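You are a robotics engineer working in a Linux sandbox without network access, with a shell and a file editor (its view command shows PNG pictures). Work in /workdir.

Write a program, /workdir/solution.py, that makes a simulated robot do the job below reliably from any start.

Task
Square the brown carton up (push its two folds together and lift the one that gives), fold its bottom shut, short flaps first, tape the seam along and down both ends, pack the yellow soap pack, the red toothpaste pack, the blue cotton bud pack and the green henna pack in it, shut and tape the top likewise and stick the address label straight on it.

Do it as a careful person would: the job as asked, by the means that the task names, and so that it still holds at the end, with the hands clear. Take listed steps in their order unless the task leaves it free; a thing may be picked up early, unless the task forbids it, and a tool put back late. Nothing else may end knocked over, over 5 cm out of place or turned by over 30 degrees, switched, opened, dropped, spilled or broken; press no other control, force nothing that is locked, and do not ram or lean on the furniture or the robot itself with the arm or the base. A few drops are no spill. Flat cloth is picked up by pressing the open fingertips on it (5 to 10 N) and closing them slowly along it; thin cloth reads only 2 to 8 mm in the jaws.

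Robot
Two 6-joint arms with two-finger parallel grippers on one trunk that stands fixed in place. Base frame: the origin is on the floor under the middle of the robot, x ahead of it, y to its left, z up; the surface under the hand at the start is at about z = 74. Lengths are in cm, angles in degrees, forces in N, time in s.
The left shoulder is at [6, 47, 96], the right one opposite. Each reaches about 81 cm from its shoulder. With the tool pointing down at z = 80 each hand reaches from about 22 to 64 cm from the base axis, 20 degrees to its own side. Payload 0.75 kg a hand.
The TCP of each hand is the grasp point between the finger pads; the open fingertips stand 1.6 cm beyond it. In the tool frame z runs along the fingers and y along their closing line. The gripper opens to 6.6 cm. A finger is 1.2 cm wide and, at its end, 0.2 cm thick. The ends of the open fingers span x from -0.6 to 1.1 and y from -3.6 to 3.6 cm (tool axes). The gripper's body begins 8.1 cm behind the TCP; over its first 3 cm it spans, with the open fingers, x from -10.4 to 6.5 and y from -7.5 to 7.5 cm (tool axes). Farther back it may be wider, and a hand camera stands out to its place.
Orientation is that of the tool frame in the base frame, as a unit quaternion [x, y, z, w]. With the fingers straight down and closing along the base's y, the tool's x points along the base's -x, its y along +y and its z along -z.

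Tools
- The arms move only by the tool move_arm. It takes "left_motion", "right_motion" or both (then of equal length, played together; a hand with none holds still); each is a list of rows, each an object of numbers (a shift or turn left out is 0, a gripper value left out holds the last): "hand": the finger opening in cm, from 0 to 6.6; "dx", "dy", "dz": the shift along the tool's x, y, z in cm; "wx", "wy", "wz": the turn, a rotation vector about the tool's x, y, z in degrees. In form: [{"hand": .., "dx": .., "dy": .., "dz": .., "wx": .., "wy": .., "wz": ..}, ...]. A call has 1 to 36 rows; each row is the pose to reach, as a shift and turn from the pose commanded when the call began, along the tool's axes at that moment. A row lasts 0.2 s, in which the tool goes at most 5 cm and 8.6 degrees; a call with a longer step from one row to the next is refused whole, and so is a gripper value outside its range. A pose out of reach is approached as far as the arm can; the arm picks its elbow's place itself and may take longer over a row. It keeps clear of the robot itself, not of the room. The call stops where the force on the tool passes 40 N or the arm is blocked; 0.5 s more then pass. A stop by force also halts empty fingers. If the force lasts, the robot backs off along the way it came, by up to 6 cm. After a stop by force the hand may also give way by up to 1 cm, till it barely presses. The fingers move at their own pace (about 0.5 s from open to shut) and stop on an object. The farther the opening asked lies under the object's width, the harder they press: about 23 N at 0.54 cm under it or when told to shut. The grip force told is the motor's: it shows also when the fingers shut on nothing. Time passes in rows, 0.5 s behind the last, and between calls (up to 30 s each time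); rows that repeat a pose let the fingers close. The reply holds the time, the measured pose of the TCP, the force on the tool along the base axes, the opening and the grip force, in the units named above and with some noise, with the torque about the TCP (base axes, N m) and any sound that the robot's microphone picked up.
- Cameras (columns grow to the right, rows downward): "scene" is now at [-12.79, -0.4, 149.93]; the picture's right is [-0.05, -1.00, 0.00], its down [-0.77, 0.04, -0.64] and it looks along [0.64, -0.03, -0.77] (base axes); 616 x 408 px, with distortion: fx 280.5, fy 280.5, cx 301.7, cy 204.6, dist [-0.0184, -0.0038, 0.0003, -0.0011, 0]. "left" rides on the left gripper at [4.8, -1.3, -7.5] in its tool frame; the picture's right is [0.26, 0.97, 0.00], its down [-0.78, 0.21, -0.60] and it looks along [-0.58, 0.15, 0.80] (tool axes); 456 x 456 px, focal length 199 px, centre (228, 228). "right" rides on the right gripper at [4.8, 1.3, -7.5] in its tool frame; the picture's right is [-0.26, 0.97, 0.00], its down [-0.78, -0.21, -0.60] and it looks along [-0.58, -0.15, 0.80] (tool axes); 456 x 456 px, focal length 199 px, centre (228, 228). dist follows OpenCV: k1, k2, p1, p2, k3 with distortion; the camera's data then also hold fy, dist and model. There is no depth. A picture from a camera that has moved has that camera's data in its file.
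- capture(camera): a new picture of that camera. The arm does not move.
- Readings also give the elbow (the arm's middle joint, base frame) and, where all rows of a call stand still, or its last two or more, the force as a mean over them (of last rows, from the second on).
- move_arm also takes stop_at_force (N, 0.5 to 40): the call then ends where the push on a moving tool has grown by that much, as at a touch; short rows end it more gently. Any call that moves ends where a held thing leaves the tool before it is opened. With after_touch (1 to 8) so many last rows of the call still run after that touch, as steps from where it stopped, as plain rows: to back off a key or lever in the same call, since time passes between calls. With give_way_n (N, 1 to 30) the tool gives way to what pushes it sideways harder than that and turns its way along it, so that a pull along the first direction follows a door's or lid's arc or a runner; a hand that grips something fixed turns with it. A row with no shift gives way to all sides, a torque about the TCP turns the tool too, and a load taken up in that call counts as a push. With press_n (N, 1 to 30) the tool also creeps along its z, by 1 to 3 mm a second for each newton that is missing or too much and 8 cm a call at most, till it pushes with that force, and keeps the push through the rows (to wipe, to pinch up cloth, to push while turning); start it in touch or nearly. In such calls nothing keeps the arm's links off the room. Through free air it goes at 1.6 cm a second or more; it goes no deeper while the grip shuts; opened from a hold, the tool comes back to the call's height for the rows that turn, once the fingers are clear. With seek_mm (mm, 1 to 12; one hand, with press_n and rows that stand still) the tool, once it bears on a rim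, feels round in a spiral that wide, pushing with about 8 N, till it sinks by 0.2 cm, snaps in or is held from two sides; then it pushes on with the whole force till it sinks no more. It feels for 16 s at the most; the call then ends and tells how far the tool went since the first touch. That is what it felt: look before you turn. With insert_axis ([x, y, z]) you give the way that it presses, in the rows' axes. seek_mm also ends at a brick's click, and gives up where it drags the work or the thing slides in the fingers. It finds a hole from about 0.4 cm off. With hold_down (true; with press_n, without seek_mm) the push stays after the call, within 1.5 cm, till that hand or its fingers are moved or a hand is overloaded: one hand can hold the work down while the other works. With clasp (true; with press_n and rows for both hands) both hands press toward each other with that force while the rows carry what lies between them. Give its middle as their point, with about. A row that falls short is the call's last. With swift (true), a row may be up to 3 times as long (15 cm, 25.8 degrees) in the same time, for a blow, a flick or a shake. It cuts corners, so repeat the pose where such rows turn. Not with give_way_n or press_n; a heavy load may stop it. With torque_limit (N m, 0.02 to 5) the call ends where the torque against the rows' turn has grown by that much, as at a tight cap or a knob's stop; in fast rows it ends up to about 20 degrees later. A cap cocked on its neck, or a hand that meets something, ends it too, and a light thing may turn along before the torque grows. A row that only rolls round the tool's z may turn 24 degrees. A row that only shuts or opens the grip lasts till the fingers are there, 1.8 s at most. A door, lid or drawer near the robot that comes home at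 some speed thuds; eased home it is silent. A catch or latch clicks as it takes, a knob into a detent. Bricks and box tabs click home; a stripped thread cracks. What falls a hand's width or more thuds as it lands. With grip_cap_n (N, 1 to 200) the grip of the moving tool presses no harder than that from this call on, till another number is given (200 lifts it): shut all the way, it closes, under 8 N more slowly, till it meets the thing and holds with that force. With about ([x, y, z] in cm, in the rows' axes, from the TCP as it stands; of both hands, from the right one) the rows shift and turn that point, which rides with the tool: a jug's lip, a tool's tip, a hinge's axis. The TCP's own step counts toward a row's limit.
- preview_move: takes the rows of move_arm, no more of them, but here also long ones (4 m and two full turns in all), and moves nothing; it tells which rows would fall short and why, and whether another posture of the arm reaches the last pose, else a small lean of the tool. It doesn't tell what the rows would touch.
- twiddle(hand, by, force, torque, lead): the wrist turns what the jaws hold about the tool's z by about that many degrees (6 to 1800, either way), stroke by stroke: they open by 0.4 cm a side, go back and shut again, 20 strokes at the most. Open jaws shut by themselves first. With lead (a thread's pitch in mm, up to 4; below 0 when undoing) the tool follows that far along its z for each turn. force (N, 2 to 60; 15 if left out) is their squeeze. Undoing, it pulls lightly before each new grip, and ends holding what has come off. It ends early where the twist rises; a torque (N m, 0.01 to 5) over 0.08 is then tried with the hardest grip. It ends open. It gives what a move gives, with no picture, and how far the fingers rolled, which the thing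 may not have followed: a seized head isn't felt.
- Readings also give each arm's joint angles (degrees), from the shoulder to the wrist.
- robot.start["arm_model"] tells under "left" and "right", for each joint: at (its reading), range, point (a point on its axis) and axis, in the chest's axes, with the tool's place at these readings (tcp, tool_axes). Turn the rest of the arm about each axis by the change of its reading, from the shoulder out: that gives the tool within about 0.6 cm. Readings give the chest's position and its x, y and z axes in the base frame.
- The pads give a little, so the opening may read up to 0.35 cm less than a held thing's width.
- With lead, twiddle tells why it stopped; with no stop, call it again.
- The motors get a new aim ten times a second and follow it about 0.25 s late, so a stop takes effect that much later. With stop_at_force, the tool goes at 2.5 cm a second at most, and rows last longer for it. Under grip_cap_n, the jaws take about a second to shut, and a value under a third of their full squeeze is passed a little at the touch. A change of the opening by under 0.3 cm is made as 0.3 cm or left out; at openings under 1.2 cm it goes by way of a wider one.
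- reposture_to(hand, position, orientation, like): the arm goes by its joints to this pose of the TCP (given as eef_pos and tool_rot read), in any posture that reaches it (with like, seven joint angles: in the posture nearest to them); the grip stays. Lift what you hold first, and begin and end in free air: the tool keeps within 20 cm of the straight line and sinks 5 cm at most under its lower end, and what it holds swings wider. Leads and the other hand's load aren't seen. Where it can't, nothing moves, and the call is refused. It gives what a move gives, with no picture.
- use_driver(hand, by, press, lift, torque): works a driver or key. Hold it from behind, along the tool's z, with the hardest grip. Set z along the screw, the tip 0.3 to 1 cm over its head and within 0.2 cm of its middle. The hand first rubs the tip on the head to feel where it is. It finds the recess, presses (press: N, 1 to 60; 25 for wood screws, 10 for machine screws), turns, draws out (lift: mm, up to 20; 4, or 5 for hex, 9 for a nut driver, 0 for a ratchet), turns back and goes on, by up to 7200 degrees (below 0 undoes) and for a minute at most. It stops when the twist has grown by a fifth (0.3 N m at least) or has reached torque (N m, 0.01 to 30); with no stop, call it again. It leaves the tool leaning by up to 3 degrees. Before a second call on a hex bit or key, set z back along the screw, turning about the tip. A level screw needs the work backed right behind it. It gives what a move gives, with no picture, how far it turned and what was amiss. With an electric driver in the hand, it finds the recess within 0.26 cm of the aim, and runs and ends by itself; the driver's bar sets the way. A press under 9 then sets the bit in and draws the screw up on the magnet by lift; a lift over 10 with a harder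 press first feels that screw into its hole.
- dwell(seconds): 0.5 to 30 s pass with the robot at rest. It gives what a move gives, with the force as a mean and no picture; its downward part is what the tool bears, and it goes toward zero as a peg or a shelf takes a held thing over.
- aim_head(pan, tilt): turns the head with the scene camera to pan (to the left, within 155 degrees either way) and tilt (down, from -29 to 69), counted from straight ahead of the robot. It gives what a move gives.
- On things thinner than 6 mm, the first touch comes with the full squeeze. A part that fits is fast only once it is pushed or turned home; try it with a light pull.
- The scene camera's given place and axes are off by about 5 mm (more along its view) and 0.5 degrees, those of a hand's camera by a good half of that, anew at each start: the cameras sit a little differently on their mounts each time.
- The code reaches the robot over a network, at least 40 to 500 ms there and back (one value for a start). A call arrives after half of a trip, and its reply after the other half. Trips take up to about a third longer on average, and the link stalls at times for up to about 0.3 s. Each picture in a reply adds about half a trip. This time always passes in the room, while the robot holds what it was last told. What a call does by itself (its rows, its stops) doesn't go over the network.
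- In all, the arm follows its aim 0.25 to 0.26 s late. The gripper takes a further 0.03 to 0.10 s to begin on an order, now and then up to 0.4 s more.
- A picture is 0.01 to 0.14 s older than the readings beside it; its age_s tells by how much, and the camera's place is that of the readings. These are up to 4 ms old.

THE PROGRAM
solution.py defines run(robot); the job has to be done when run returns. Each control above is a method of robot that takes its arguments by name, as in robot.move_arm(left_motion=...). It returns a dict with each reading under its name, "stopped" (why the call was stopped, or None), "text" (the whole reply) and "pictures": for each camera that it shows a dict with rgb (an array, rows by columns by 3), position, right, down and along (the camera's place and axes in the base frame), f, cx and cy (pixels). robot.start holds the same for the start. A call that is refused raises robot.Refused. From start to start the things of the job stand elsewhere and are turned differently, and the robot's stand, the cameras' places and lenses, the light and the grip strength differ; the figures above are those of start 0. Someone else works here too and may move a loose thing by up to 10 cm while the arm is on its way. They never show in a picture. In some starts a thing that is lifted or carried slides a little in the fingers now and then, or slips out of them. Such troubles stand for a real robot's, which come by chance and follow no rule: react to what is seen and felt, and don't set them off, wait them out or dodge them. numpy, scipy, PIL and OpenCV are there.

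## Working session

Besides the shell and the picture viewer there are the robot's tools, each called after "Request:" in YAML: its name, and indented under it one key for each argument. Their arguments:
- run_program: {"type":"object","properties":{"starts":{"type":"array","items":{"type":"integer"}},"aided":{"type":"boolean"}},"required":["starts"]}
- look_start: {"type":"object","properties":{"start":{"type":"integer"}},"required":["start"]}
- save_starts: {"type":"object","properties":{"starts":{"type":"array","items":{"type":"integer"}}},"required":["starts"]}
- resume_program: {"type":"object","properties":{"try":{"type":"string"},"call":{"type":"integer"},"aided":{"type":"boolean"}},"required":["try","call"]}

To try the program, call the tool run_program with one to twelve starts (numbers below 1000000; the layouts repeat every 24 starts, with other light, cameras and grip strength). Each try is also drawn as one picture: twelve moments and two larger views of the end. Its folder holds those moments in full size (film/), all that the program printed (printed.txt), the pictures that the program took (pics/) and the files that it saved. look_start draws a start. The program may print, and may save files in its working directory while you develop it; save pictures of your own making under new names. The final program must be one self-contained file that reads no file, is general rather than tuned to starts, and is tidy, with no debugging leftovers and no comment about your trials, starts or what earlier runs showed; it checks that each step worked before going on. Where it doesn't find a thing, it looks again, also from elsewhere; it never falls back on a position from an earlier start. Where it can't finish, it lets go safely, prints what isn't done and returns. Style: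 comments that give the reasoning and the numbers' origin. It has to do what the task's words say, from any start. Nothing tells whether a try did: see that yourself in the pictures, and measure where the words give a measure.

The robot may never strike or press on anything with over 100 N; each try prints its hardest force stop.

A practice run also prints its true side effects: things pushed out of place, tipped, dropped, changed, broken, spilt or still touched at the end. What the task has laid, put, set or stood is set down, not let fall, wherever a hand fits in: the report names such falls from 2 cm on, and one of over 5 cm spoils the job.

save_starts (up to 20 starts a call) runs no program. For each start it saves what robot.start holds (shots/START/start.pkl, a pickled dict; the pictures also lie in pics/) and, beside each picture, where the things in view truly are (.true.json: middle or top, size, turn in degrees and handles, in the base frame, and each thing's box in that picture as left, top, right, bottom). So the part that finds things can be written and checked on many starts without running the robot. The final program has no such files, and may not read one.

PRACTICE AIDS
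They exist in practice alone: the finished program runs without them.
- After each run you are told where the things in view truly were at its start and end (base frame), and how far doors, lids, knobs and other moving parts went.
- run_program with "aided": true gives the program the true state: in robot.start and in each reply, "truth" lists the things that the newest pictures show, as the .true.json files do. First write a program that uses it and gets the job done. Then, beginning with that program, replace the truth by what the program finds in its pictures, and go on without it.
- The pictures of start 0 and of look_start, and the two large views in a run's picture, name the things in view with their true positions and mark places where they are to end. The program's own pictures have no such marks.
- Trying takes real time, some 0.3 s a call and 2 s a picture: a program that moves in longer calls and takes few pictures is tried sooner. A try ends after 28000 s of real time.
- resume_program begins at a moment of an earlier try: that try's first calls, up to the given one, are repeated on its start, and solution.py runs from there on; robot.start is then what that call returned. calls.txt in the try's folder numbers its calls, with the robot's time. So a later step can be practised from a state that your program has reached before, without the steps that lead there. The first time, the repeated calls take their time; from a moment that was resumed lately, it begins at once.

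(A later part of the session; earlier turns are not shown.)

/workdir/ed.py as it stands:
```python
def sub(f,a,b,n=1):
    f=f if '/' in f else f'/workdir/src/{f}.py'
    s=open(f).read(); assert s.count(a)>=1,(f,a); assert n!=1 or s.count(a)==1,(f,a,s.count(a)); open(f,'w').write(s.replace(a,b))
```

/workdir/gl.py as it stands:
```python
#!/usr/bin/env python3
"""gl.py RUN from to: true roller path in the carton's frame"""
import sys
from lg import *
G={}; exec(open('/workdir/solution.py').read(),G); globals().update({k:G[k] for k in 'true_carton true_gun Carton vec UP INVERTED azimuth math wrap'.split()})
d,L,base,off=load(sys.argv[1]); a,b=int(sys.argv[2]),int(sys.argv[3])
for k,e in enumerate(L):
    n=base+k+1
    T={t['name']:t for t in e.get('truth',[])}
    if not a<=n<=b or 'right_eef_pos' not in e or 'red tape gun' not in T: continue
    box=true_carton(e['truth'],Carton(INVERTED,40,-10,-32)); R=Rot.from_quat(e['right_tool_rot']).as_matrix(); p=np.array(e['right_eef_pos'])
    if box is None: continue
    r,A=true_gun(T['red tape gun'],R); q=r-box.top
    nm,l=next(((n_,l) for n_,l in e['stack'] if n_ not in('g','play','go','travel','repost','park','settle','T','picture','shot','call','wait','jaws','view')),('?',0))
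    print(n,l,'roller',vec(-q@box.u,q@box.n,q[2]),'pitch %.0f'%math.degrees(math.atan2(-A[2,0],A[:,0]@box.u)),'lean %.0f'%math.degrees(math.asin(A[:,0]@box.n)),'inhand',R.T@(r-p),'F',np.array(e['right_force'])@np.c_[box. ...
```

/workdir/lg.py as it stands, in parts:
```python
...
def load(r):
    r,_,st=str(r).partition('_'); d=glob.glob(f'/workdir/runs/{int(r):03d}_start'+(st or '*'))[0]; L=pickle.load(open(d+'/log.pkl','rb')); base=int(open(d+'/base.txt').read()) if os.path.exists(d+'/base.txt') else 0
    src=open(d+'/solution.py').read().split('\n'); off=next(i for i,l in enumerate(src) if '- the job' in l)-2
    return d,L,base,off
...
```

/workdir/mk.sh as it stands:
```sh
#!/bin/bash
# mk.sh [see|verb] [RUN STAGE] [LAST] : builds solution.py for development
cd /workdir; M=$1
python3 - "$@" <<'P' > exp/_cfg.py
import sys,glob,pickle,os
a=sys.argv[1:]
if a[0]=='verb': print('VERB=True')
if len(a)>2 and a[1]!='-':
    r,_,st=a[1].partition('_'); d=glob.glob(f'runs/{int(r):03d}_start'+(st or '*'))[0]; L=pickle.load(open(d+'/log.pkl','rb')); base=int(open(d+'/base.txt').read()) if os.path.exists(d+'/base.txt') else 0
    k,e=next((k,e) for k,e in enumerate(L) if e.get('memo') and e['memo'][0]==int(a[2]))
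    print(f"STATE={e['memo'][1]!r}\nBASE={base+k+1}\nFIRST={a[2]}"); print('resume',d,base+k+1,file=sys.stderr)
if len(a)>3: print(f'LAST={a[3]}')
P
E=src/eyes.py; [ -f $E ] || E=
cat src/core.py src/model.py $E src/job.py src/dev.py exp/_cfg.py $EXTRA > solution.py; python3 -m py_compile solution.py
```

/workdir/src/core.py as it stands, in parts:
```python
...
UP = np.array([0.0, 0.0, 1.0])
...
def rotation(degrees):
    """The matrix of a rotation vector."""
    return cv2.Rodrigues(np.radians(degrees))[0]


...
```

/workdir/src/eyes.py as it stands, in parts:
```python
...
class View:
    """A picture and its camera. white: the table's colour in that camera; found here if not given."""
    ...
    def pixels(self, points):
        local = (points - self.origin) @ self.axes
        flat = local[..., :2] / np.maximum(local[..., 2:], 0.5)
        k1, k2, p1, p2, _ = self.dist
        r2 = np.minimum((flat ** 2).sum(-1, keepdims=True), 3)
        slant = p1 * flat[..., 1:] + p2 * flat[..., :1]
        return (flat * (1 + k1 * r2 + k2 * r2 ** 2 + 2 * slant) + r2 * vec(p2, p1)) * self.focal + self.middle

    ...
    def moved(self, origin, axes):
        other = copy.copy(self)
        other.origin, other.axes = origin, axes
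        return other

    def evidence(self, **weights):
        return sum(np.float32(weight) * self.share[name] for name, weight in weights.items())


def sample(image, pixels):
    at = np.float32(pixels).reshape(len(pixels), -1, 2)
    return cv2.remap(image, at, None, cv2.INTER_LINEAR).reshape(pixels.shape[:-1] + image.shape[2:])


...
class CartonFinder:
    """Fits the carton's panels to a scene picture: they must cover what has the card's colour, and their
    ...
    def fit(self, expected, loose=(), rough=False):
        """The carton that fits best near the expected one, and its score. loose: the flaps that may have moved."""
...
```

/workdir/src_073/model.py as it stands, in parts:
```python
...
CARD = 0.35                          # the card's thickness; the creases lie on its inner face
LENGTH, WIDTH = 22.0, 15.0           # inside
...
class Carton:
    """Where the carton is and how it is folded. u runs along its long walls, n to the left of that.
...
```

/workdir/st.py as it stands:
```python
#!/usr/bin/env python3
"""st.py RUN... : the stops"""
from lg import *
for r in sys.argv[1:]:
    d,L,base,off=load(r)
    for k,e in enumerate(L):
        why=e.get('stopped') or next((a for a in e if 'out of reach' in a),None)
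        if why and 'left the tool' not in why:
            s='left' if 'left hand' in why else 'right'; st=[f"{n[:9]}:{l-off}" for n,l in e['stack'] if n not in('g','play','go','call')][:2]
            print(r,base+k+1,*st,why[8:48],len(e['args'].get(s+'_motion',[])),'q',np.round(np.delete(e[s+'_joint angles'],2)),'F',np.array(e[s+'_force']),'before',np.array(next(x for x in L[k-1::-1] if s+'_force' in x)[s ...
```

View /workdir/v/t.png

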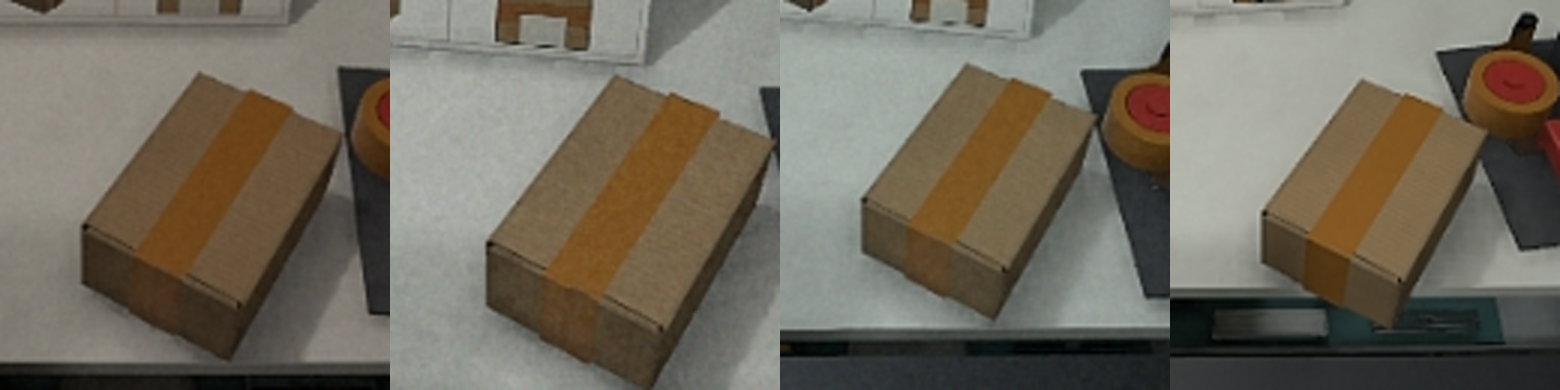

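```bash
cd /workdir && cat ev.py | head -60; python3 - <<'P'
from lg import *
for dd in sorted(glob.glob('runs/07[134]_start*')):
    r=dd[6:8]+'_'+dd.split('start')[1]
    d,L,base,off=load(r); o=[]
    for k,e in enumerate(L):
        st=[n for n,l in e['stack']]
        if e.get('heard') and ('tape_near_wall' in st or 'snap' in e['heard'] or 'thud' in e['heard']):
            o.append(f"{k+1}{'N' if 'tape_near_wall' in st else ':'+next(n for n in st if n not in ('g','call','play','go','travel'))[:3]+':'}"+''.join(w.strip()[0] for w in e['heard'].split(',')))
    print(r,*o)
P
```

```text
import sys,pickle,json,glob,time
exec(open('/workdir/src/core.py').read()+open('/workdir/src/model.py').read()+open('/workdir/src/eyes.py').read())
from ds import captures,sheet
np.set_printoptions(precision=1,suppress=True,linewidth=200)
def shot(s): return pickle.load(open(f'/workdir/shots/{s}/start.pkl','rb'))
COL=dict(white=(255,255,255),dark=(0,0,0),card=(150,90,40),board=(255,150,255),tape=(255,140,0),red=(255,0,0),yellow=(255,255,0),green=(0,200,0),blue=(0,80,255),navy=(0,0,120),cream=(255,255,150))
def classes(v):
    im=sum(v.share[k][...,None]*np.array(c) for k,c in COL.items())+(1-sum(v.share.values()))[...,None]*np.array((0,255,255))
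    return im.astype(np.uint8)
def shown(v): return np.clip(v.rgb*235,0,255).astype(np.uint8)
_d=open('/workdir/src/dev.py').read(); exec(_d[:_d.index('class Spy')].replace('precision=1','precision=1'))
exec(open('/workdir/src/job.py').read().split('def crease_torque')[0])
def draw(v,box,z=3,pad=25,col=(0,255,255)):
    P=box.panels(); at=v.pixels(box.corners().reshape(-1,3)); c=(at.min(0)+at.max(0))/2; lo=np.maximum(c-(85,80),0).astype(int)
    im=cv2.resize(shown(v)[lo[1]:lo[1]+160,lo[0]:lo[0]+170],None,fx=z,fy=z,interpolation=cv2.INTER_CUBIC)
    for p in P:
        c0=p[0]; q=(v.pixels(np.array([c0,c0+p[1],c0+p[1]+p[2],c0+p[2]]))-lo+.5)*z-.5
        cv2.polylines(im,[np.int32(q*16)],True,col,1,cv2.LINE_AA,4)
    return im
class Replay:
    """stands in for Arms: hands out given pictures"""
    def __init__(s,start): s.last=start; s.offset={k:np.zeros(6) for k in SIDE}; s.pics=dict(start['pictures'])
    reading=Arms.reading; joints=Arms.joints; angles=Arms.angles; pose=Arms.pose
    def correct(s,side,o): s.offset[side]=o
    def picture(s,cam): return s.pics[cam]
    def show(s,c):
        s.pics[c['cam']]=c['pic']
        if c['last']: s.last=c['last']
def shot_truth(s):
    T={}
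    for f in glob.glob(f'/workdir/shots/{s}/pics/*.true.json'):
        d=json.load(open(f))
        for t in next(x for x in d.values() if isinstance(x,list) and x and isinstance(x[0],dict)): T[t['name']]=t
    return T

def eyes_at(c,S,edge=None):
    A=Replay(shot(S)); E=Eyes(A); A.offset=dict(c['offset']); E.error=c['error']; E.white=dict(c['white']); A.show(c); E.edge=edge; return E
def chroma(v,pt,r=1):
    x,y=np.round(v.pixels(pt) if len(pt)==3 else pt).astype(int); c=v.rgb[y-r:y+r+1,x-r:x+r+1].mean((0,1))+.02; return [round(float(k),2) for k in (np.log(c[0]/c[1]),np.log(c[1]/c[2]),c.mean())]
71_0 161Nrr 163:ste:s 362:tap:srr 377Nrrsr 379:ste:s
71_10 165Nrr 167:ste:s
71_11 161Nrr 163:ste:s 357:tap:rsr 373Nrrsr 375:ste:s
71_12 220Nrr 222:ste:s 413:tap:rsr 429Nrrsr 431:ste:s
71_13
71_16 191Nrr 193:ste:s 385:tap:srr 400Nrrsr 402:ste:s
71_5 162Nrr 164:ste:s 390Nrrsr 392:ste:s
71_9 161Nrr 163:ste:s 353:tap:srr 368Nrrsr 370:ste:s
73_0 164Nrr 166:ste:s 375:tap:srr 390Nrrsr 392:ste:s
73_10 164Nrr 166:ste:s 359:tap:rsr 375Nrrsr 377:ste:s
73_11 185Nrr 187:ste:s 384:tap:rsr 400Nrrsr 402:ste:s
73_12 161Nrr 163:ste:s 358:tap:rsr 374Nrrsr 376:ste:s
73_13 167Nrr 169:ste:s
73_14 167Nrr 169:ste:s 379:tap:rsr 395Nrrsr 397:ste:s
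73_17 161Nrr 163:ste:s 365:tap:rsr 381Nrrsr 383:ste:s
73_18 164Nrr 166:ste:s 363:tap:rsr 379Nrrsr 381:ste:s
73_19 165Nrr 167:ste:s 362:tap:srr 377Nrrsr 379:ste:s
74_13 169Nrr 171:ste:s 379:tap:srr 394Nrrsr 396:ste:s
74_18 167Nrr 169:ste:s 372:tap:srr 387Nrrsr 389:ste:s
74_25 166Nrr 168:ste:s 363:tap:srr 378Nrrsr 380:ste:s
74_26 166Nrr 168:ste:s 359:tap:srr 374Nrrsr 376:ste:s
74_27 168Nrr 170:ste:s 471:tap:srr 486Nrrsr 488:ste:s
74_28 167Nrr 169:ste:s 365:tap:rsr 381Nrrsr 383:ste:s
74_30 187Nrr 189:ste:s 397:tap:rsr 413Nrrsr 415:ste:s
74_31 166Nr 168:ste:s 381:tap:srr 396Nrrsr 398:ste:s
74_32 165Nrr 167:ste:s 376:tap:rsr 392Nrrsr 394:ste:s 428:tap:srr 443Nrrsr 445:ste:s 479:tap:rsr 495Nrrsr 497:ste:s
74_35 164Nrr 166:ste:s
74_39 165Nrr 167:ste:s 372:tap:srr 387Nrrsr 389:ste:s 423:tap:rsr 439Nrrsr 441:ste:s
74_40 169Nrr 171:ste:s 363:tap:rsr 379Nrrsr 381:ste:s
```

```bash
cd /workdir && python3 -W ignore gl.py 74_28 360 383 | cut -c1-170; python3 -W ignore gl.py 74_28 150 154 | cut -c1-170; ./mk.sh see 74_28 8; grep -n "def steps" -A3 src/job.py | head -3
```

```text
360 1542 roller [-37.1  -6.8   6.6] pitch 10 lean 32 inhand [11.9  2.7 13.4] F [  4.4   1.7 -13. ] box 38.1 -12.1 -32 
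361 1542 roller [-14.7  -0.1   6.4] pitch 87 lean -0 inhand [11.5  2.9 13.7] F [ -8.6 -11.5 -10. ] box 38.1 -12.1 -32 
362 1499 roller [-15.5   0.2   0.5] pitch 100 lean 1 inhand [11.5  2.8 13.7] F [-11.1 -10.7  -7.1] box 38.1 -12.1 -32 
364 1504 roller [-14.5   0.1  -5.4] pitch 111 lean 0 inhand [11.6  2.6 13.6] F [-12.5 -10.9  -4. ] box 38.1 -12.1 -32 
365 1507 roller [-12.8   0.5  -4.8] pitch 105 lean 0 inhand [11.7  0.9 14. ] F [22.2 12.7 -8.4] box 38.1 -12.1 -32 rip, snap, rip
366 1508 roller [-12.6   0.3   0.1] pitch 104 lean -1 inhand [11.7  1.  13.9] F [ 9.5  3.  -7.3] box 38.1 -12.1 -32 rip, rip
367 1544 roller [-10.   -0.1   2.1] pitch 97 lean -1 inhand [11.8  2.5 13.8] F [12.6 15.9 -2.3] box 38.1 -12.1 -32 
368 1545 roller [3.  0.2 1.2] pitch 82 lean -0 inhand [12.1  3.  13.9] F [3.  6.9 0.8] box 38.1 -12.1 -32 rip, rip, rip, rip
369 1546 roller [3.  0.2 1.3] pitch 82 lean -0 inhand [12.   2.9 13.9] F [2.1 5.6 0.1] box 38.1 -12.1 -32 
370 1547 roller [3.  0.2 1.3] pitch 82 lean -0 inhand [11.9  2.9 13.9] F [ 2.4  5.  -0.5] box 38.1 -12.1 -32 
371 1547 roller [3.  0.2 1.3] pitch 82 lean -0 inhand [11.9  2.9 13.9] F [ 2.2  4.2 -1.1] box 38.1 -12.1 -32 
372 1547 roller [2.9 0.2 1.3] pitch 81 lean 0 inhand [11.9  2.8 14. ] F [ 1.4  6.  -0.5] box 38.1 -12.1 -32 
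373 1548 roller [ 3.  -0.1  1.3] pitch 81 lean -1 inhand [12.1  2.8 13.8] F [ 0.8  4.5 -1.6] box 38.1 -12.1 -32 
375 1550 roller [10.6  0.3  1.3] pitch 31 lean -1 inhand [12.6  1.8 14. ] F [ 6.6 -5.6  5. ] box 38.1 -12.0 -32 rip, rip, rip, rip
376 1551 roller [10.7  0.5  1.3] pitch 31 lean -0 inhand [12.4  1.8 14.1] F [ 4.7 -3.4  4.7] box 38.1 -12.0 -32 
378 1522 roller [14.5  0.   1. ] pitch 31 lean 0 inhand [12.2  3.6 14. ] F [ 9.8 -8.6 -3.2] box 38.1 -12.1 -32 
380 1525 roller [14.2 -0.1 -2.8] pitch 27 lean -1 inhand [12.2  3.6 14.2] F [ 1.  -1.5 -0.3] box 38.1 -12.1 -32 
381 1527 roller [12.7  0.  -5.8] pitch 27 lean -0 inhand [12.1  3.9 14.2] F [-7.6 -2.4  2. ] box 38.1 -12.1 -32 rip, rip, snap, rip
382 1555 roller [18.4  0.1 -4.2] pitch 61 lean -0 inhand [11.9  3.9 14.2] F [-9.  12.2 -6.8] box 38.1 -12.1 -32 
383 1566 roller [19.   0.1  6.8] pitch 63 lean -0 inhand [11.6  4.1 14.3] F [-2.6  3.4 -9.5] box 38.1 -12.1 -32 snap
150 1499 roller [-15.6   0.4   0.3] pitch 100 lean 0 inhand [11.6  2.6 13.7] F [-14.2 -13.4 -11. ] box 39.1 -11.3 -32 
152 1504 roller [-14.8   0.5  -5.5] pitch 111 lean 0 inhand [11.5  2.8 13.6] F [-14.9 -12.4  -7.8] box 39.1 -11.3 -32 
153 1507 roller [-12.9   0.8  -4.8] pitch 106 lean -0 inhand [11.8  1.1 13.8] F [21.  12.6 -5.3] box 39.1 -11.4 -32 rip
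154 1508 roller [-12.9   0.8  -0.2] pitch 104 lean -1 inhand [11.7  1.  14. ] F [19.4 12.3 -3.2] box 39.1 -11.4 -32 rip
864:    def steps(self):
865-        return [("finding the carton", self.survey),
866-                ("squaring the carton up", self.square_up),resume runs/074_start28 398
```

```bash
cd /workdir && cat ds.py | head -40; cat > exp/tp.py <<'P'
exec(open('/workdir/ev.py').read())
from lg import load
import glob
def views(r):
    d,L,base,off=load(r); S=int(r.split('_')[1])
    for k,e in enumerate(L):
        if e['call']=='capture' and e['args']['camera']=='scene' and 'look' in [n for n,l in e['stack']] and 'tape' in [n for n,l in e['stack']] and 'shut' not in [n for n,l in e['stack']]:
            pic=dict(e['pic']); pic['rgb']=cv2.imdecode(np.frombuffer(pic['rgb'],np.uint8),1)
            v=View(pic,e['white']['scene']); er=e['error']['scene']; v=v.moved(v.origin+er[:3],rotation(er[3:])@v.axes)
            ex=e['expected']; yield k+1,v,Carton(*ex)
def redness(v,pts):
    c=sample(v.rgb,v.pixels(pts)).mean((0,1))+0.02; return np.log(c[0]/c[2])
from multiprocessing import Pool
def one(r):
    out=[]
    for k,v,b in views(r):
        if min(b.flaps[2:])<80: continue
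        b,_=CartonFinder(v,np.zeros(v.bright.shape,bool)).fit(b)
        wall=np.array([b.top-(LENGTH/2+CARD)*b.u-d*UP for d in (1.5,2,2.5)]); seam=np.array([b.top+a*b.u for a in np.arange(-10,10.1)])
        f=lambda P,ns: redness(v,P[:,None]+np.array(ns)[:,None]*b.n)
        prof=[f(seam[i:i+3],(-1,-.5,0,.5,1))-f(seam,(-6,-5,5,6)) for i in range(0,21,3)]
        out.append(f"{r}:{k} {b.stance[:3]} wall {f(wall,(-1,-.5,0,.5,1))-f(wall,(-6,-5,5,6)):.2f} noise {f(wall,(5,6))-f(wall,(-5,-6)):.2f} seam min {min(prof):.2f} {f(seam,(5,6))-f(seam,(-5,-6)):.2f}")
    return out
R=[dd[6:8]+'_'+dd.split('start')[1] for dd in sorted(glob.glob('runs/07[34]_start*'))]
with Pool(8) as p:
    for o in p.map(one,R): print(' | '.join(o))
P
nproc; python3 -W ignore exp/tp.py
```

```text
"""dataset: captures of the logged runs"""
import pickle,glob,os,cv2,numpy as np
def captures(run):
    r,_,st=str(run).partition('_'); d=glob.glob(f'/workdir/runs/{int(r):03d}_start'+(st or '*'))[0]; L=pickle.load(open(d+'/log.pkl','rb')); base=int(open(d+'/base.txt').read()) if os.path.exists(d+'/base.txt') else 0
    last=None; out=[]
    for k,e in enumerate(L):
        if 'left_eef_pos' in e: last=e
        if e['call']=='capture':
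            p=dict(e['pic']); p['rgb']=cv2.imdecode(np.frombuffer(p['rgb'],np.uint8),1)
            names=[n for n,_ in e['stack'] if n not in('g','T','picture','shot','view')]
            nxt=next((x for x in L[k+1:] if 'left_eef_pos' in x),None)
            out.append(dict(n=base+k+1,cam=e['args']['camera'],pic=p,truth=e.get('truth'),last=last,who=names[0],stack=names,expected=e.get('expected'),cmd=e['cmd0'],next=nxt,offset=e.get('offset'),error=e.get('error'),white=e.get('white')))
    return out
def sheet(ims,cols,name='t',scale=1):
    from PIL import Image
    ims=[cv2.resize(m,None,fx=scale,fy=scale,interpolation=cv2.INTER_CUBIC) if scale!=1 else m for m in ims]
    h=max(m.shape[0] for m in ims); w=max(m.shape[1] for m in ims); W=np.zeros((h*((len(ims)+cols-1)//cols),w*cols,3),np.uint8)
    for i,m in enumerate(ims): W[i//cols*h:i//cols*h+m.shape[0],i%cols*w:i%cols*w+m.shape[1]]=m
    Image.fromarray(W).save(f'/workdir/v/{name}.png'); print(W.shape)
2
73_0:177 bot wall 0.52 noise 0.03 seam min 0.79 0.01 | 73_0:405 upr wall 0.36 noise 0.01 seam min 0.78 0.00
73_10:177 bot wall 0.71 noise 0.01 seam min 0.72 -0.00 | 73_10:391 upr wall 0.74 noise 0.02 seam min 0.73 -0.00
73_11:198 bot wall 0.46 noise 0.04 seam min 0.77 0.01 | 73_11:415 upr wall 0.37 noise 0.03 seam min 0.77 -0.01
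73_12:174 bot wall 0.61 noise 0.02 seam min 0.81 0.01 | 73_12:390 upr wall 0.33 noise 0.03 seam min 0.79 0.01

73_14:180 bot wall 0.82 noise 0.01 seam min 0.78 0.00 | 73_14:410 upr wall 0.76 noise 0.02 seam min 0.78 -0.01
73_17:174 bot wall 0.36 noise 0.06 seam min 0.76 0.01 | 73_17:397 upr wall 0.32 noise 0.04 seam min 0.75 -0.00
73_18:178 bot wall 0.88 noise -0.01 seam min 0.79 0.00
73_19:178 bot wall 0.77 noise 0.01 seam min 0.74 0.01 | 73_19:393 upr wall 0.79 noise 0.01 seam min 0.73 0.00
74_13:182 bot wall 0.43 noise 0.06 seam min 0.82 0.01 | 74_13:409 upr wall 0.35 noise 0.06 seam min 0.80 -0.00
74_18:182 bot wall 0.88 noise 0.01 seam min 0.78 -0.00 | 74_18:404 upr wall 0.89 noise 0.03 seam min 0.80 -0.00
74_25:179 bot wall 0.74 noise 0.01 seam min 0.72 0.01 | 74_25:394 upr wall 0.74 noise 0.03 seam min 0.71 0.01
74_26:179 bot wall 0.58 noise 0.02 seam min 0.75 0.01 | 74_26:390 upr wall 0.33 noise 0.00 seam min 0.76 -0.00
74_27:181 bot wall 0.74 noise 0.01 seam min 0.70 -0.01 | 74_27:502 upr wall 0.77 noise -0.02 seam min 0.71 0.00
74_28:181 bot wall 0.78 noise 0.00 seam min 0.76 0.00 | 74_28:397 upr wall 0.77 noise 0.01 seam min 0.76 0.00
74_30:200 bot wall 0.58 noise 0.02 seam min 0.80 0.01 | 74_30:429 upr wall 0.40 noise 0.02 seam min 0.80 0.00
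74_31:179 bot wall 0.53 noise 0.03 seam min 0.74 0.01 | 74_31:412 upr wall 0.36 noise 0.00 seam min 0.72 -0.00
74_32:178 bot wall 0.51 noise 0.03 seam min 0.70 0.01 | 74_32:408 upr wall 0.32 noise 0.01 seam min 0.71 -0.00 | 74_32:459 upr wall 0.32 noise 0.03 seam min 0.72 -0.00 | 74_32:511 upr wall 0.32 noise 0.01 seam min 0.70 0.00
74_35:177 bot wall 0.47 noise 0.02 seam min 0.74 0.01
74_39:178 bot wall 0.54 noise 0.02 seam min 0.74 0.01 | 74_39:403 upr wall 0.29 noise 0.02 seam min 0.74 0.00 | 74_39:455 upr wall 0.27 noise 0.03 seam min 0.76 0.01 | 74_39:476 upr wall 0.29 noise 0.02 seam min 0.75 0.00
74_40:182 bot wall 0.73 noise 0.01 seam min 0.73 0.01 | 74_40:395 upr wall 0.83 noise -0.01 seam min 0.74 -0.01
```

```bash
cd /workdir && python3 - <<'P'
from ed import sub
sub('eyes','''        """Whether the last look at the carton showed tape all along its seam and down its near wall."""
        seam = [box.top + along * box.u for along in np.arange(-10, 10.1)]
        wall = [box.top - (LENGTH / 2 + CARD) * box.u - down * UP for down in (1.5, 2, 2.5)]
        across = np.arange(-1, 1.1, 0.5)[:, None] * box.n
        return all(sample(self.latest.evidence(tape=1, yellow=1), self.latest.pixels(np.array(points)[:, None] + across)).mean() > 0.7
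                   for points in (seam, wall))
''','''        """Whether the last look at the carton showed tape all along its seam and down its near wall. Tape
        raises log red/blue over the card's beside it by 0.7, but by only 0.3 where it mirrors the table."""
        def redness(middle, way, *across):
            points = middle + np.multiply.outer((-1, 0, 1), way)[:, None] + np.multiply.outer(across, box.n)
            red, _, blue = sample(self.latest.rgb, self.latest.pixels(points)).mean((0, 1)) + 0.02
            return math.log(red / blue)

        places = [(box.top + along * box.u, box.u, 0.35) for along in range(-9, 10, 3)]
        places.append((box.top - (LENGTH / 2 + CARD) * box.u - 2 * UP, UP / 2, 0.15))
        return all(redness(middle, way, -1, -0.5, 0, 0.5, 1) > redness(middle, way, -6, -5, 5, 6) + least for middle, way, least in places)
''')
P
head -c 1500 runs/074_start35/printed.txt; echo; python3 - <<'P'
from lg import *
for r in ('74_35','74_27'):
    d,L,base,off=load(r); print(r,[(e['memo'][0],k+1) for k,e in enumerate(L) if e.get('memo')])
P
python3 st.py 74_35 74_27
```

```text
#0@0 cal 0.85 #1@44 #2@95 #3@110 #4@122 tail ###########.. 1 #5@178 #6@194    upr 39.0,-3.3 y-20 c94 f0/0/-52/-50 TRUE upr 39.4,-3.3 y-18 c90 f0/0/-53/-50 t0
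   upr 39.1,-3.7 y-20 c94 f0/0/-52/-50 TRUE upr 39.5,-3.7 y-18 c90 f0/0/-53/-50 t0
#7@306 folding the long flaps: stopped in row 20 (right hand): the force on the tool passed its limit at 40 N (the readings are from after the stop); the commanded pose is now the measured one
   upr 36.5,-3.4 y-108 c93 f13/14/-0/48 TRUE upr 39.5,-7.5 y-193 c93 f102/62/6/48 t0
moving the carton: the left hand can't reach [49. -7. 90.]
   upr 36.7,-3.4 y-107 c93 f13/15/3/52 TRUE upr 39.6,-7.6 y-192 c90 f102/15/6/52 t0
moving the carton: the left hand can't reach [49. -7. 90.]
   upr 36.6,-3.4 y-106 c94 f14/16/3/38 TRUE upr 39.6,-7.6 y-192 c90 f102/16/6/38 t0
moving the carton: the left hand can't reach [49. -6. 90.]
   upr 36.9,-3.5 y-108 c94 f14/16/4/37 TRUE upr 39.6,-7.6 y-192 c90 f102/16/6/37 t0
folding the long flaps: moving the carton did not work
   upr 36.7,-3.4 y-107 c94 f15/16/3/38 TRUE upr 39.5,-7.4 y-193 c93 f102/16/6/38 t0
moving the carton: the left hand can't reach [49. -7. 90.]
   upr 36.8,-3.4 y-107 c94 f15/16/4/37 TRUE upr 39.6,-7.6 y-192 c90 f102/16/6/37 t0
moving the carton: the left hand can't reach [46. -6. 82.]
   upr 37.0,-3.4 y-108 c94 f15/16/5/37 TRUE upr 39.6,-7.6 y-192 c90 f102/16/6/37 t0
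moving the carton: the left hand can't reach [46. -6. 82.]
   upr 36.8,-3.4 y-107 c94 f15/16/4/36 TRUE upr 39.6,-7.6 y-192 c90 
74_35 [(1, 44), (2, 95), (3, 110), (4, 122), (5, 178), (6, 194), (7, 306)]
74_27 [(1, 44), (2, 97), (3, 112), (4, 124), (5, 182), (6, 198), (7, 302), (8, 503)]
74_35 337 fold_long:476 step:509 in row 20 (right hand): the force on the 21 q [ 44.   9. 133. -53. -21.  34.] F [ 5.8  6.  -0.5] before [-5.2 -4.2  5.8]
74_27 337 fold_long:476 step:512 in row 22 (left hand): the force on the  23 q [  49.   45.   63. -123.  -45.  103.] F [ 4.3 -5.3  3.9] before [2.7 0.5 5.1]
74_27 384 fold_long:476 step:509 in row 20 (right hand): the force on the 21 q [ 43.   9. 133. -56. -20.  42.] F [ 5.4  4.1 -1.4] before [-4.3 -2.9  4.8]
```

```bash
cd /workdir && python3 lg.py 74_35 320 337 a | cut -c1-230; python3 lg.py 74_27 318 337 a | cut -c1-230; python3 lg.py 74_26 314 332 a | cut -c1-230
```

```text
320 fold_top:488  l[25.1 -1.  92.6]e[-0.5 -0.1  0.1]o0.0 r[ 54.9 -19.   91.9]e[ 0.2 -0.1 -0.6]o6.6 C[35.2, -18.4, 79.0]y149t90 btf-43 ftf-50 lbf90 lw87 rbf90
321 still_th:-108 scene C[35.2, -18.4, 79.0]y149t90 btf-43 ftf-50 lbf90 lw87 rbf90
322 fold_top:490  l[28.5 -2.  88.8]e[ 0.3  0.4 -0.2]o0.0 r[ 54.  -18.9  87.8]e[-0.2 -0.2 -0.6]o6.6 C[35.2, -18.4, 79.0]y149t90 btf-43 ftf-50 lbf90 lw87 rbf90
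323 fold_top:492  l[34.9 -6.5 83. ]e[ 2.7 -1.   4.5]o0.0 r[ 52.8 -18.5  88.4]e[ 0.5 -1.   0.1]o6.6 C[35.5, -19.0, 79.0]y148t90 bbf90 btf-43 fbf90 ltf7 lw87 rbf90 rtf104
324 fold_top:494  r[ 50.  -16.2  81.9]e[ 0.5 -0.4  0.6]o6.6 C[35.5, -19.0, 79.0]y148t90 bbf90 btf-43 lbf90 ltf121 lw87 rbf90 rtf104
325 fold_top:495  STOP 1 (right hand): the held thing left the tool; r[ 49.3 -15.5  81.4]e[0. 0. 0.]o0.5 C[35.1, -18.8, 79.0]y148t90 bbf90 btf-43 lbf90 ltf172 lw87 rbf90 rtf103
326 fold_top:495  STOP 2 (right hand): the held thing left the tool; l[34.9 -6.6 83.1]e[0. 0. 0.]o0.0 r[ 49.2 -15.4  81.5]e[0. 0. 0.]o0.5 C[34.9, -18.7, 79.0]y148t90 bbf90 btf-43 lbf90 ltf172 lw87 rbf90 rtf103
327 ?:-886  STOP 1 (right hand): the held thing left the tool; l[34.9 -6.6 83.1]e[0. 0. 0.]o0.0 r[ 49.  -15.2  81.5]e[0. 0. 0.]o0.8 C[34.7, -18.7, 79.0]y147t90 bbf90 btf-43 lbf90 ltf167 lw87 rbf90 rtf102
328 ?:-886  l[34.8 -6.5 83. ]e[ 0.7 -0.2  1.1]o0.0 r[ 49.  -15.2  81.6]e[-0.3  0.4  0.2]o0.6 C[34.7, -18.7, 79.0]y147t90 bbf90 btf-43 lbf90 ltf170 lw87 rbf90 rtf103
329 fold_top:495  l[34.8 -6.4 82.8]e[ 2.5 -0.9  4.3]o0.0 r[ 49.1 -15.2  81.7]e[-0.4  0.6  0.4]o0.5 C[34.7, -18.7, 79.0]y147t90 bbf90 btf-43 lbf90 ltf172 lw87 rbf90 rtf104
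330 fold_top:495  r[ 49.  -15.2  81.7]e[-0.5  0.6  0.5]o0.7 C[34.7, -18.7, 79.0]y147t90 bbf90 btf-43 lbf90 ltf168 lw87 rbf90 rtf104
331 fold_top:496 dwell C[34.7, -18.7, 79.0]y147t90 bbf90 btf-43 lbf90 ltf167 lw87 rbf90 rtf104
332 fold_top:497  r[ 49.6 -16.3  94. ]e[ 0.1 -0.5  0.5]o6.0 C[34.7, -18.6, 79.0]y147t90 bbf90 btf-43 fbf90 ftf-50 ltf102 rbf90 rtf104
333 fold_lon:472  r[ 52.6 -28.   99.6]e[-0.2 -0.1  1. ]o0.0 C[34.7, -18.6, 79.0]y147t90 bbf90 btf-43 fbf90 ftf-50 ltf102 rbf90 rtf104
334 fold_lon:472 repost C[34.7, -18.6, 79.0]y147t90 bbf90 btf-43 fbf90 ftf-50 ltf102 rbf90 rtf104
335 fold_lon:472  r[ 25.6 -25.8  96.3]e[-0.1 -0.2  0.5]o0.0 C[34.7, -18.6, 79.0]y147t90 bbf90 btf-43 fbf90 ftf-50 ltf102 rbf90 rtf104
336 fold_lon:475  r[ 28.2 -21.8  85.2]e[-0.1 -0.3 -0.5]o0.0 C[34.7, -18.6, 79.0]y147t90 bbf90 btf-43 fbf90 ftf-50 ltf102 rbf90 rtf104
337 fold_lon:476  STOP 20 (right hand): the force on the tool passed r[ 34.8 -12.5  87.7]e[0. 0. 0.]o0.0 C[38.2, -16.5, 79.0]y166t90 bbf90 btf-50 fbf90 ftf42 lbf90 ltf102 rbf90 rtf104
318 fold_top:488  l[25.4 -0.8 92.6]e[-0.1 -0.1  0.1]o0.0 r[ 54.1 -19.1  92.3]e[-0.2 -0.1 -0.1]o6.6 C[34.2, -18.4, 79.0]y148t90 btf-42 ftf-49 lbf90 lw91 rbf90
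319 still_th:-108 scene C[34.2, -18.4, 79.0]y148t90 btf-42 ftf-49 lbf90 lw91 rbf90
320 fold_top:490  l[28.3 -2.1 88.9]e[ 0.2  0.2 -0.1]o0.0 r[ 54.3 -18.9  88.6]e[ 0.3 -0.2  0.1]o6.6 C[34.2, -18.4, 79.0]y148t90 btf-42 lbf90 lw91 rbf90
321 fold_top:492  l[34.6 -6.4 82.8]e[ 2.5 -1.   4.3]o0.0 r[ 52.6 -18.1  88.3]e[ 0.6 -0.5  0. ]o6.5 C[34.3, -18.6, 79.0]y148t90 bbf90 btf-42 fbf90 ltf7 lw91 rbf90 rtf104
322 fold_top:494  r[ 50.5 -16.5  82.8]e[ 1.2 -0.7  1.6]o6.6 C[34.3, -18.6, 79.0]y148t90 bbf90 btf-42 lbf90 ltf108 lw91 rbf90 rtf104
323 fold_top:495  r[ 49.3 -14.7  82.8]e[-0.   1.1  1.5]o2.1 C[35.0, -18.5, 79.0]y150t90 bbf90 btf-42 lbf90 ltf108 lw91 rbf90 rtf104
324 fold_top:496 dwell C[35.0, -18.5, 79.0]y150t90 bbf90 btf-42 lbf90 ltf108 lw91 rbf90 rtf104
325 fold_top:497  r[ 49.7 -16.2  92.7]e[ 0.5 -0.3 -0.8]o6.0 C[34.9, -18.5, 79.0]y150t90 bbf90 btf-42 fbf90 ftf-49 ltf64 rbf90 rtf104
326 fold_lon:472  r[ 52.2 -27.3  98.8]e[ 0.3 -0.   0. ]o0.0 C[34.9, -18.5, 79.0]y150t90 bbf90 btf-42 fbf90 ftf-49 ltf64 rbf90 rtf104
327 fold_lon:472 repost C[34.9, -18.5, 79.0]y150t90 bbf90 btf-42 fbf90 ftf-49 ltf64 rbf90 rtf104
328 fold_lon:472  r[ 25.8 -25.3  96.5]e[0.4 0.2 0.6]o0.0 C[34.9, -18.5, 79.0]y150t90 bbf90 btf-42 fbf90 ftf-49 ltf64 rbf90 rtf104
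329 fold_lon:475  r[ 28.3 -21.7  85.6]e[ 0.2 -0.4 -0.3]o0.0 C[34.9, -18.5, 79.0]y150t90 bbf90 btf-42 fbf90 ftf-49 ltf64 rbf90 rtf104
330 fold_lon:476  r[ 34.1 -12.6  82.9]e[ 0.4 -0.6 -0.7]o0.0 C[37.7, -13.0, 79.0]y169t90 bbf90 btf-42 fbf90 ftf-10 lbf90 ltf64 rbf90 rtf104
331 step:510  r[ 32.8 -13.3  81. ]e[-0.2 -0.5 -0.9]o0.0 C[37.7, -13.0, 79.0]y168t90 bbf90 btf-42 fbf90 ftf-10 lbf90 ltf64 rbf90 rtf104
332 step:511  l[31.4 -0.3 95.5]e[ 0.3  0.1 -0.8]o0.0 C[37.6, -13.0, 79.0]y168t90 bbf90 btf-42 fbf90 ftf-10 lbf90 ltf64 rbf90 rtf62
333 fold_lon:472  l[39.4 -4.2 98.4]e[ 0.6  0.6 -0.4]o0.0 C[37.6, -13.0, 79.0]y168t90 bbf90 btf-42 fbf90 ftf-10 lbf90 ltf64 rbf90 rtf62
334 fold_lon:472 repost C[37.6, -13.0, 79.0]y168t90 bbf90 btf-42 fbf90 ftf-10 lbf90 ltf64 rbf90 rtf62
335 fold_lon:472  l[48.6  4.3 95.2]e[ 0.4  0.6 -0.5]o0.0 C[37.6, -13.0, 79.0]y168t90 bbf90 btf-42 fbf90 ftf-10 lbf90 ltf64 rbf90 rtf62
336 fold_lon:475  l[46.  -0.5 86.5]e[0.4 0.  0.6]o0.0 C[35.3, -14.0, 79.0]y162t90 bbf90 btf-71 fbf90 ftf-10 ltf64 lw91 rbf90 rtf62
337 fold_lon:476  STOP 22 (left hand): the force on the tool passed  l[ 40.  -10.8  90.2]e[0. 0. 0.]o0.0 C[31.0, -12.6, 79.0]y139t90 bbf90 btf3 fbf90 ftf-10 lbf90 ltf59 lw91 rbf90 rtf62
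314 fold_top:490  l[28.5 -2.2 89.1]e[0.2 0.1 0.1]o0.0 r[ 54.5 -18.8  88.5]e[ 0.3 -0.2  0.1]o6.5 C[34.5, -18.3, 79.0]y149t90 btf-41 ftf-50 lbf90 lw89 rbf90
315 fold_top:492  l[35.1 -6.4 83.2]e[ 2.6 -1.   4.7]o0.0 r[ 53.  -18.5  88. ]e[ 0.7 -1.1 -0.3]o6.5 C[35.3, -19.1, 79.0]y148t90 bbf90 btf-41 fbf90 ftf-50 ltf10 lw89 rbf90 rtf104
316 fold_top:494  r[ 50.6 -16.4  82. ]e[ 0.9 -0.7  0.7]o6.5 C[35.3, -19.1, 79.0]y148t90 bbf90 btf-41 fbf90 lbf90 ltf121 lw89 rbf90 rtf104
317 fold_top:495  r[ 49.9 -15.8  81.5]e[ 0.3 -0.1  0.2]o0.7 C[35.0, -19.0, 79.0]y148t90 bbf90 btf-41 fbf90 lbf90 ltf167 lw89 rbf90 rtf104
318 fold_top:496 dwell C[35.0, -19.0, 79.0]y148t90 bbf90 btf-41 fbf90 lbf90 ltf168 lw89 rbf90 rtf104
319 fold_top:497  r[ 49.8 -16.1  92.8]e[ 0.2 -0.4 -0.7]o6.0 C[35.0, -19.0, 79.0]y148t90 bbf90 btf-41 fbf90 ftf-50 ltf101 lw89 rbf90 rtf104
320 fold_lon:472  r[ 52.9 -27.7  98.3]e[ 0.4 -0.2  0.1]o0.0 C[34.9, -19.0, 79.0]y148t90 bbf90 btf-41 fbf90 ftf-50 lbf90 ltf101 rbf90 rtf104
321 fold_lon:472 repost C[34.9, -19.0, 79.0]y148t90 bbf90 btf-41 fbf90 ftf-50 lbf90 ltf101 rbf90 rtf104
322 fold_lon:472  r[ 25.8 -25.6  96.1]e[ 0.1 -0.   0.5]o0.0 C[34.9, -19.0, 79.0]y148t90 bbf90 btf-41 fbf90 ftf-50 lbf90 ltf101 rbf90 rtf104
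323 fold_lon:475  r[ 28.7 -21.4  85.7]e[ 0.4 -0.2 -0. ]o0.0 C[34.9, -19.0, 79.0]y148t90 bbf90 btf-41 fbf90 ftf-50 lbf90 ltf101 rbf90 rtf104
324 fold_lon:476  r[ 34.9 -11.4  84.3]e[0.8 0.4 0.6]o0.0 C[34.9, -19.0, 79.0]y148t90 bbf90 btf-41 fbf90 ftf91 lbf90 ltf101 rbf90 rtf104
325 step:510  r[ 34.7 -11.4  84.2]e[1.3 1.3 2.1]o0.0 C[34.9, -19.0, 79.0]y148t90 bbf90 btf-41 fbf90 ftf92 lbf90 ltf112 rbf90 rtf104
326 step:511  l[31.4 -0.8 96.6]e[ 0.   0.  -0.5]o0.0 C[34.9, -19.0, 79.0]y148t90 bbf90 btf-41 fbf90 ftf91 lbf90 ltf110 rbf90 rtf102
327 fold_lon:472  l[39.4 -4.9 99.3]e[ 0.3  0.1 -0.1]o0.0 C[34.9, -19.0, 79.0]y148t90 bbf90 btf-41 fbf90 ftf91 lbf90 ltf109 rbf90 rtf102
328 fold_lon:472 repost C[34.9, -19.0, 79.0]y148t90 bbf90 btf-41 fbf90 ftf91 lbf90 ltf109 rbf90 rtf102
329 fold_lon:472  l[49.1  4.2 94.9]e[ 0.5  0.3 -0.4]o0.0 C[34.9, -19.0, 79.0]y148t90 bbf90 btf-41 fbf90 ftf91 lbf90 ltf109 rbf90 rtf102
330 fold_lon:475  l[45.4 -0.6 85.8]e[-0.6 -0.3  0.5]o0.0 C[34.9, -19.0, 79.0]y148t90 bbf90 btf-41 fbf90 ftf91 lbf90 ltf109 rbf90 rtf102
331 fold_lon:476  l[ 39.1 -10.4  84.6]e[-0.2 -0.7  2. ]o0.0 C[34.9, -19.0, 79.0]y148t90 bbf90 btf91 fbf90 ftf91 lbf90 ltf108 rbf90 rtf101
332 step:515 dwell C[34.9, -19.0, 79.0]y148t90 bbf90 btf91 fbf90 ftf91 ltf108 lw89 rbf90 rtf101
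```

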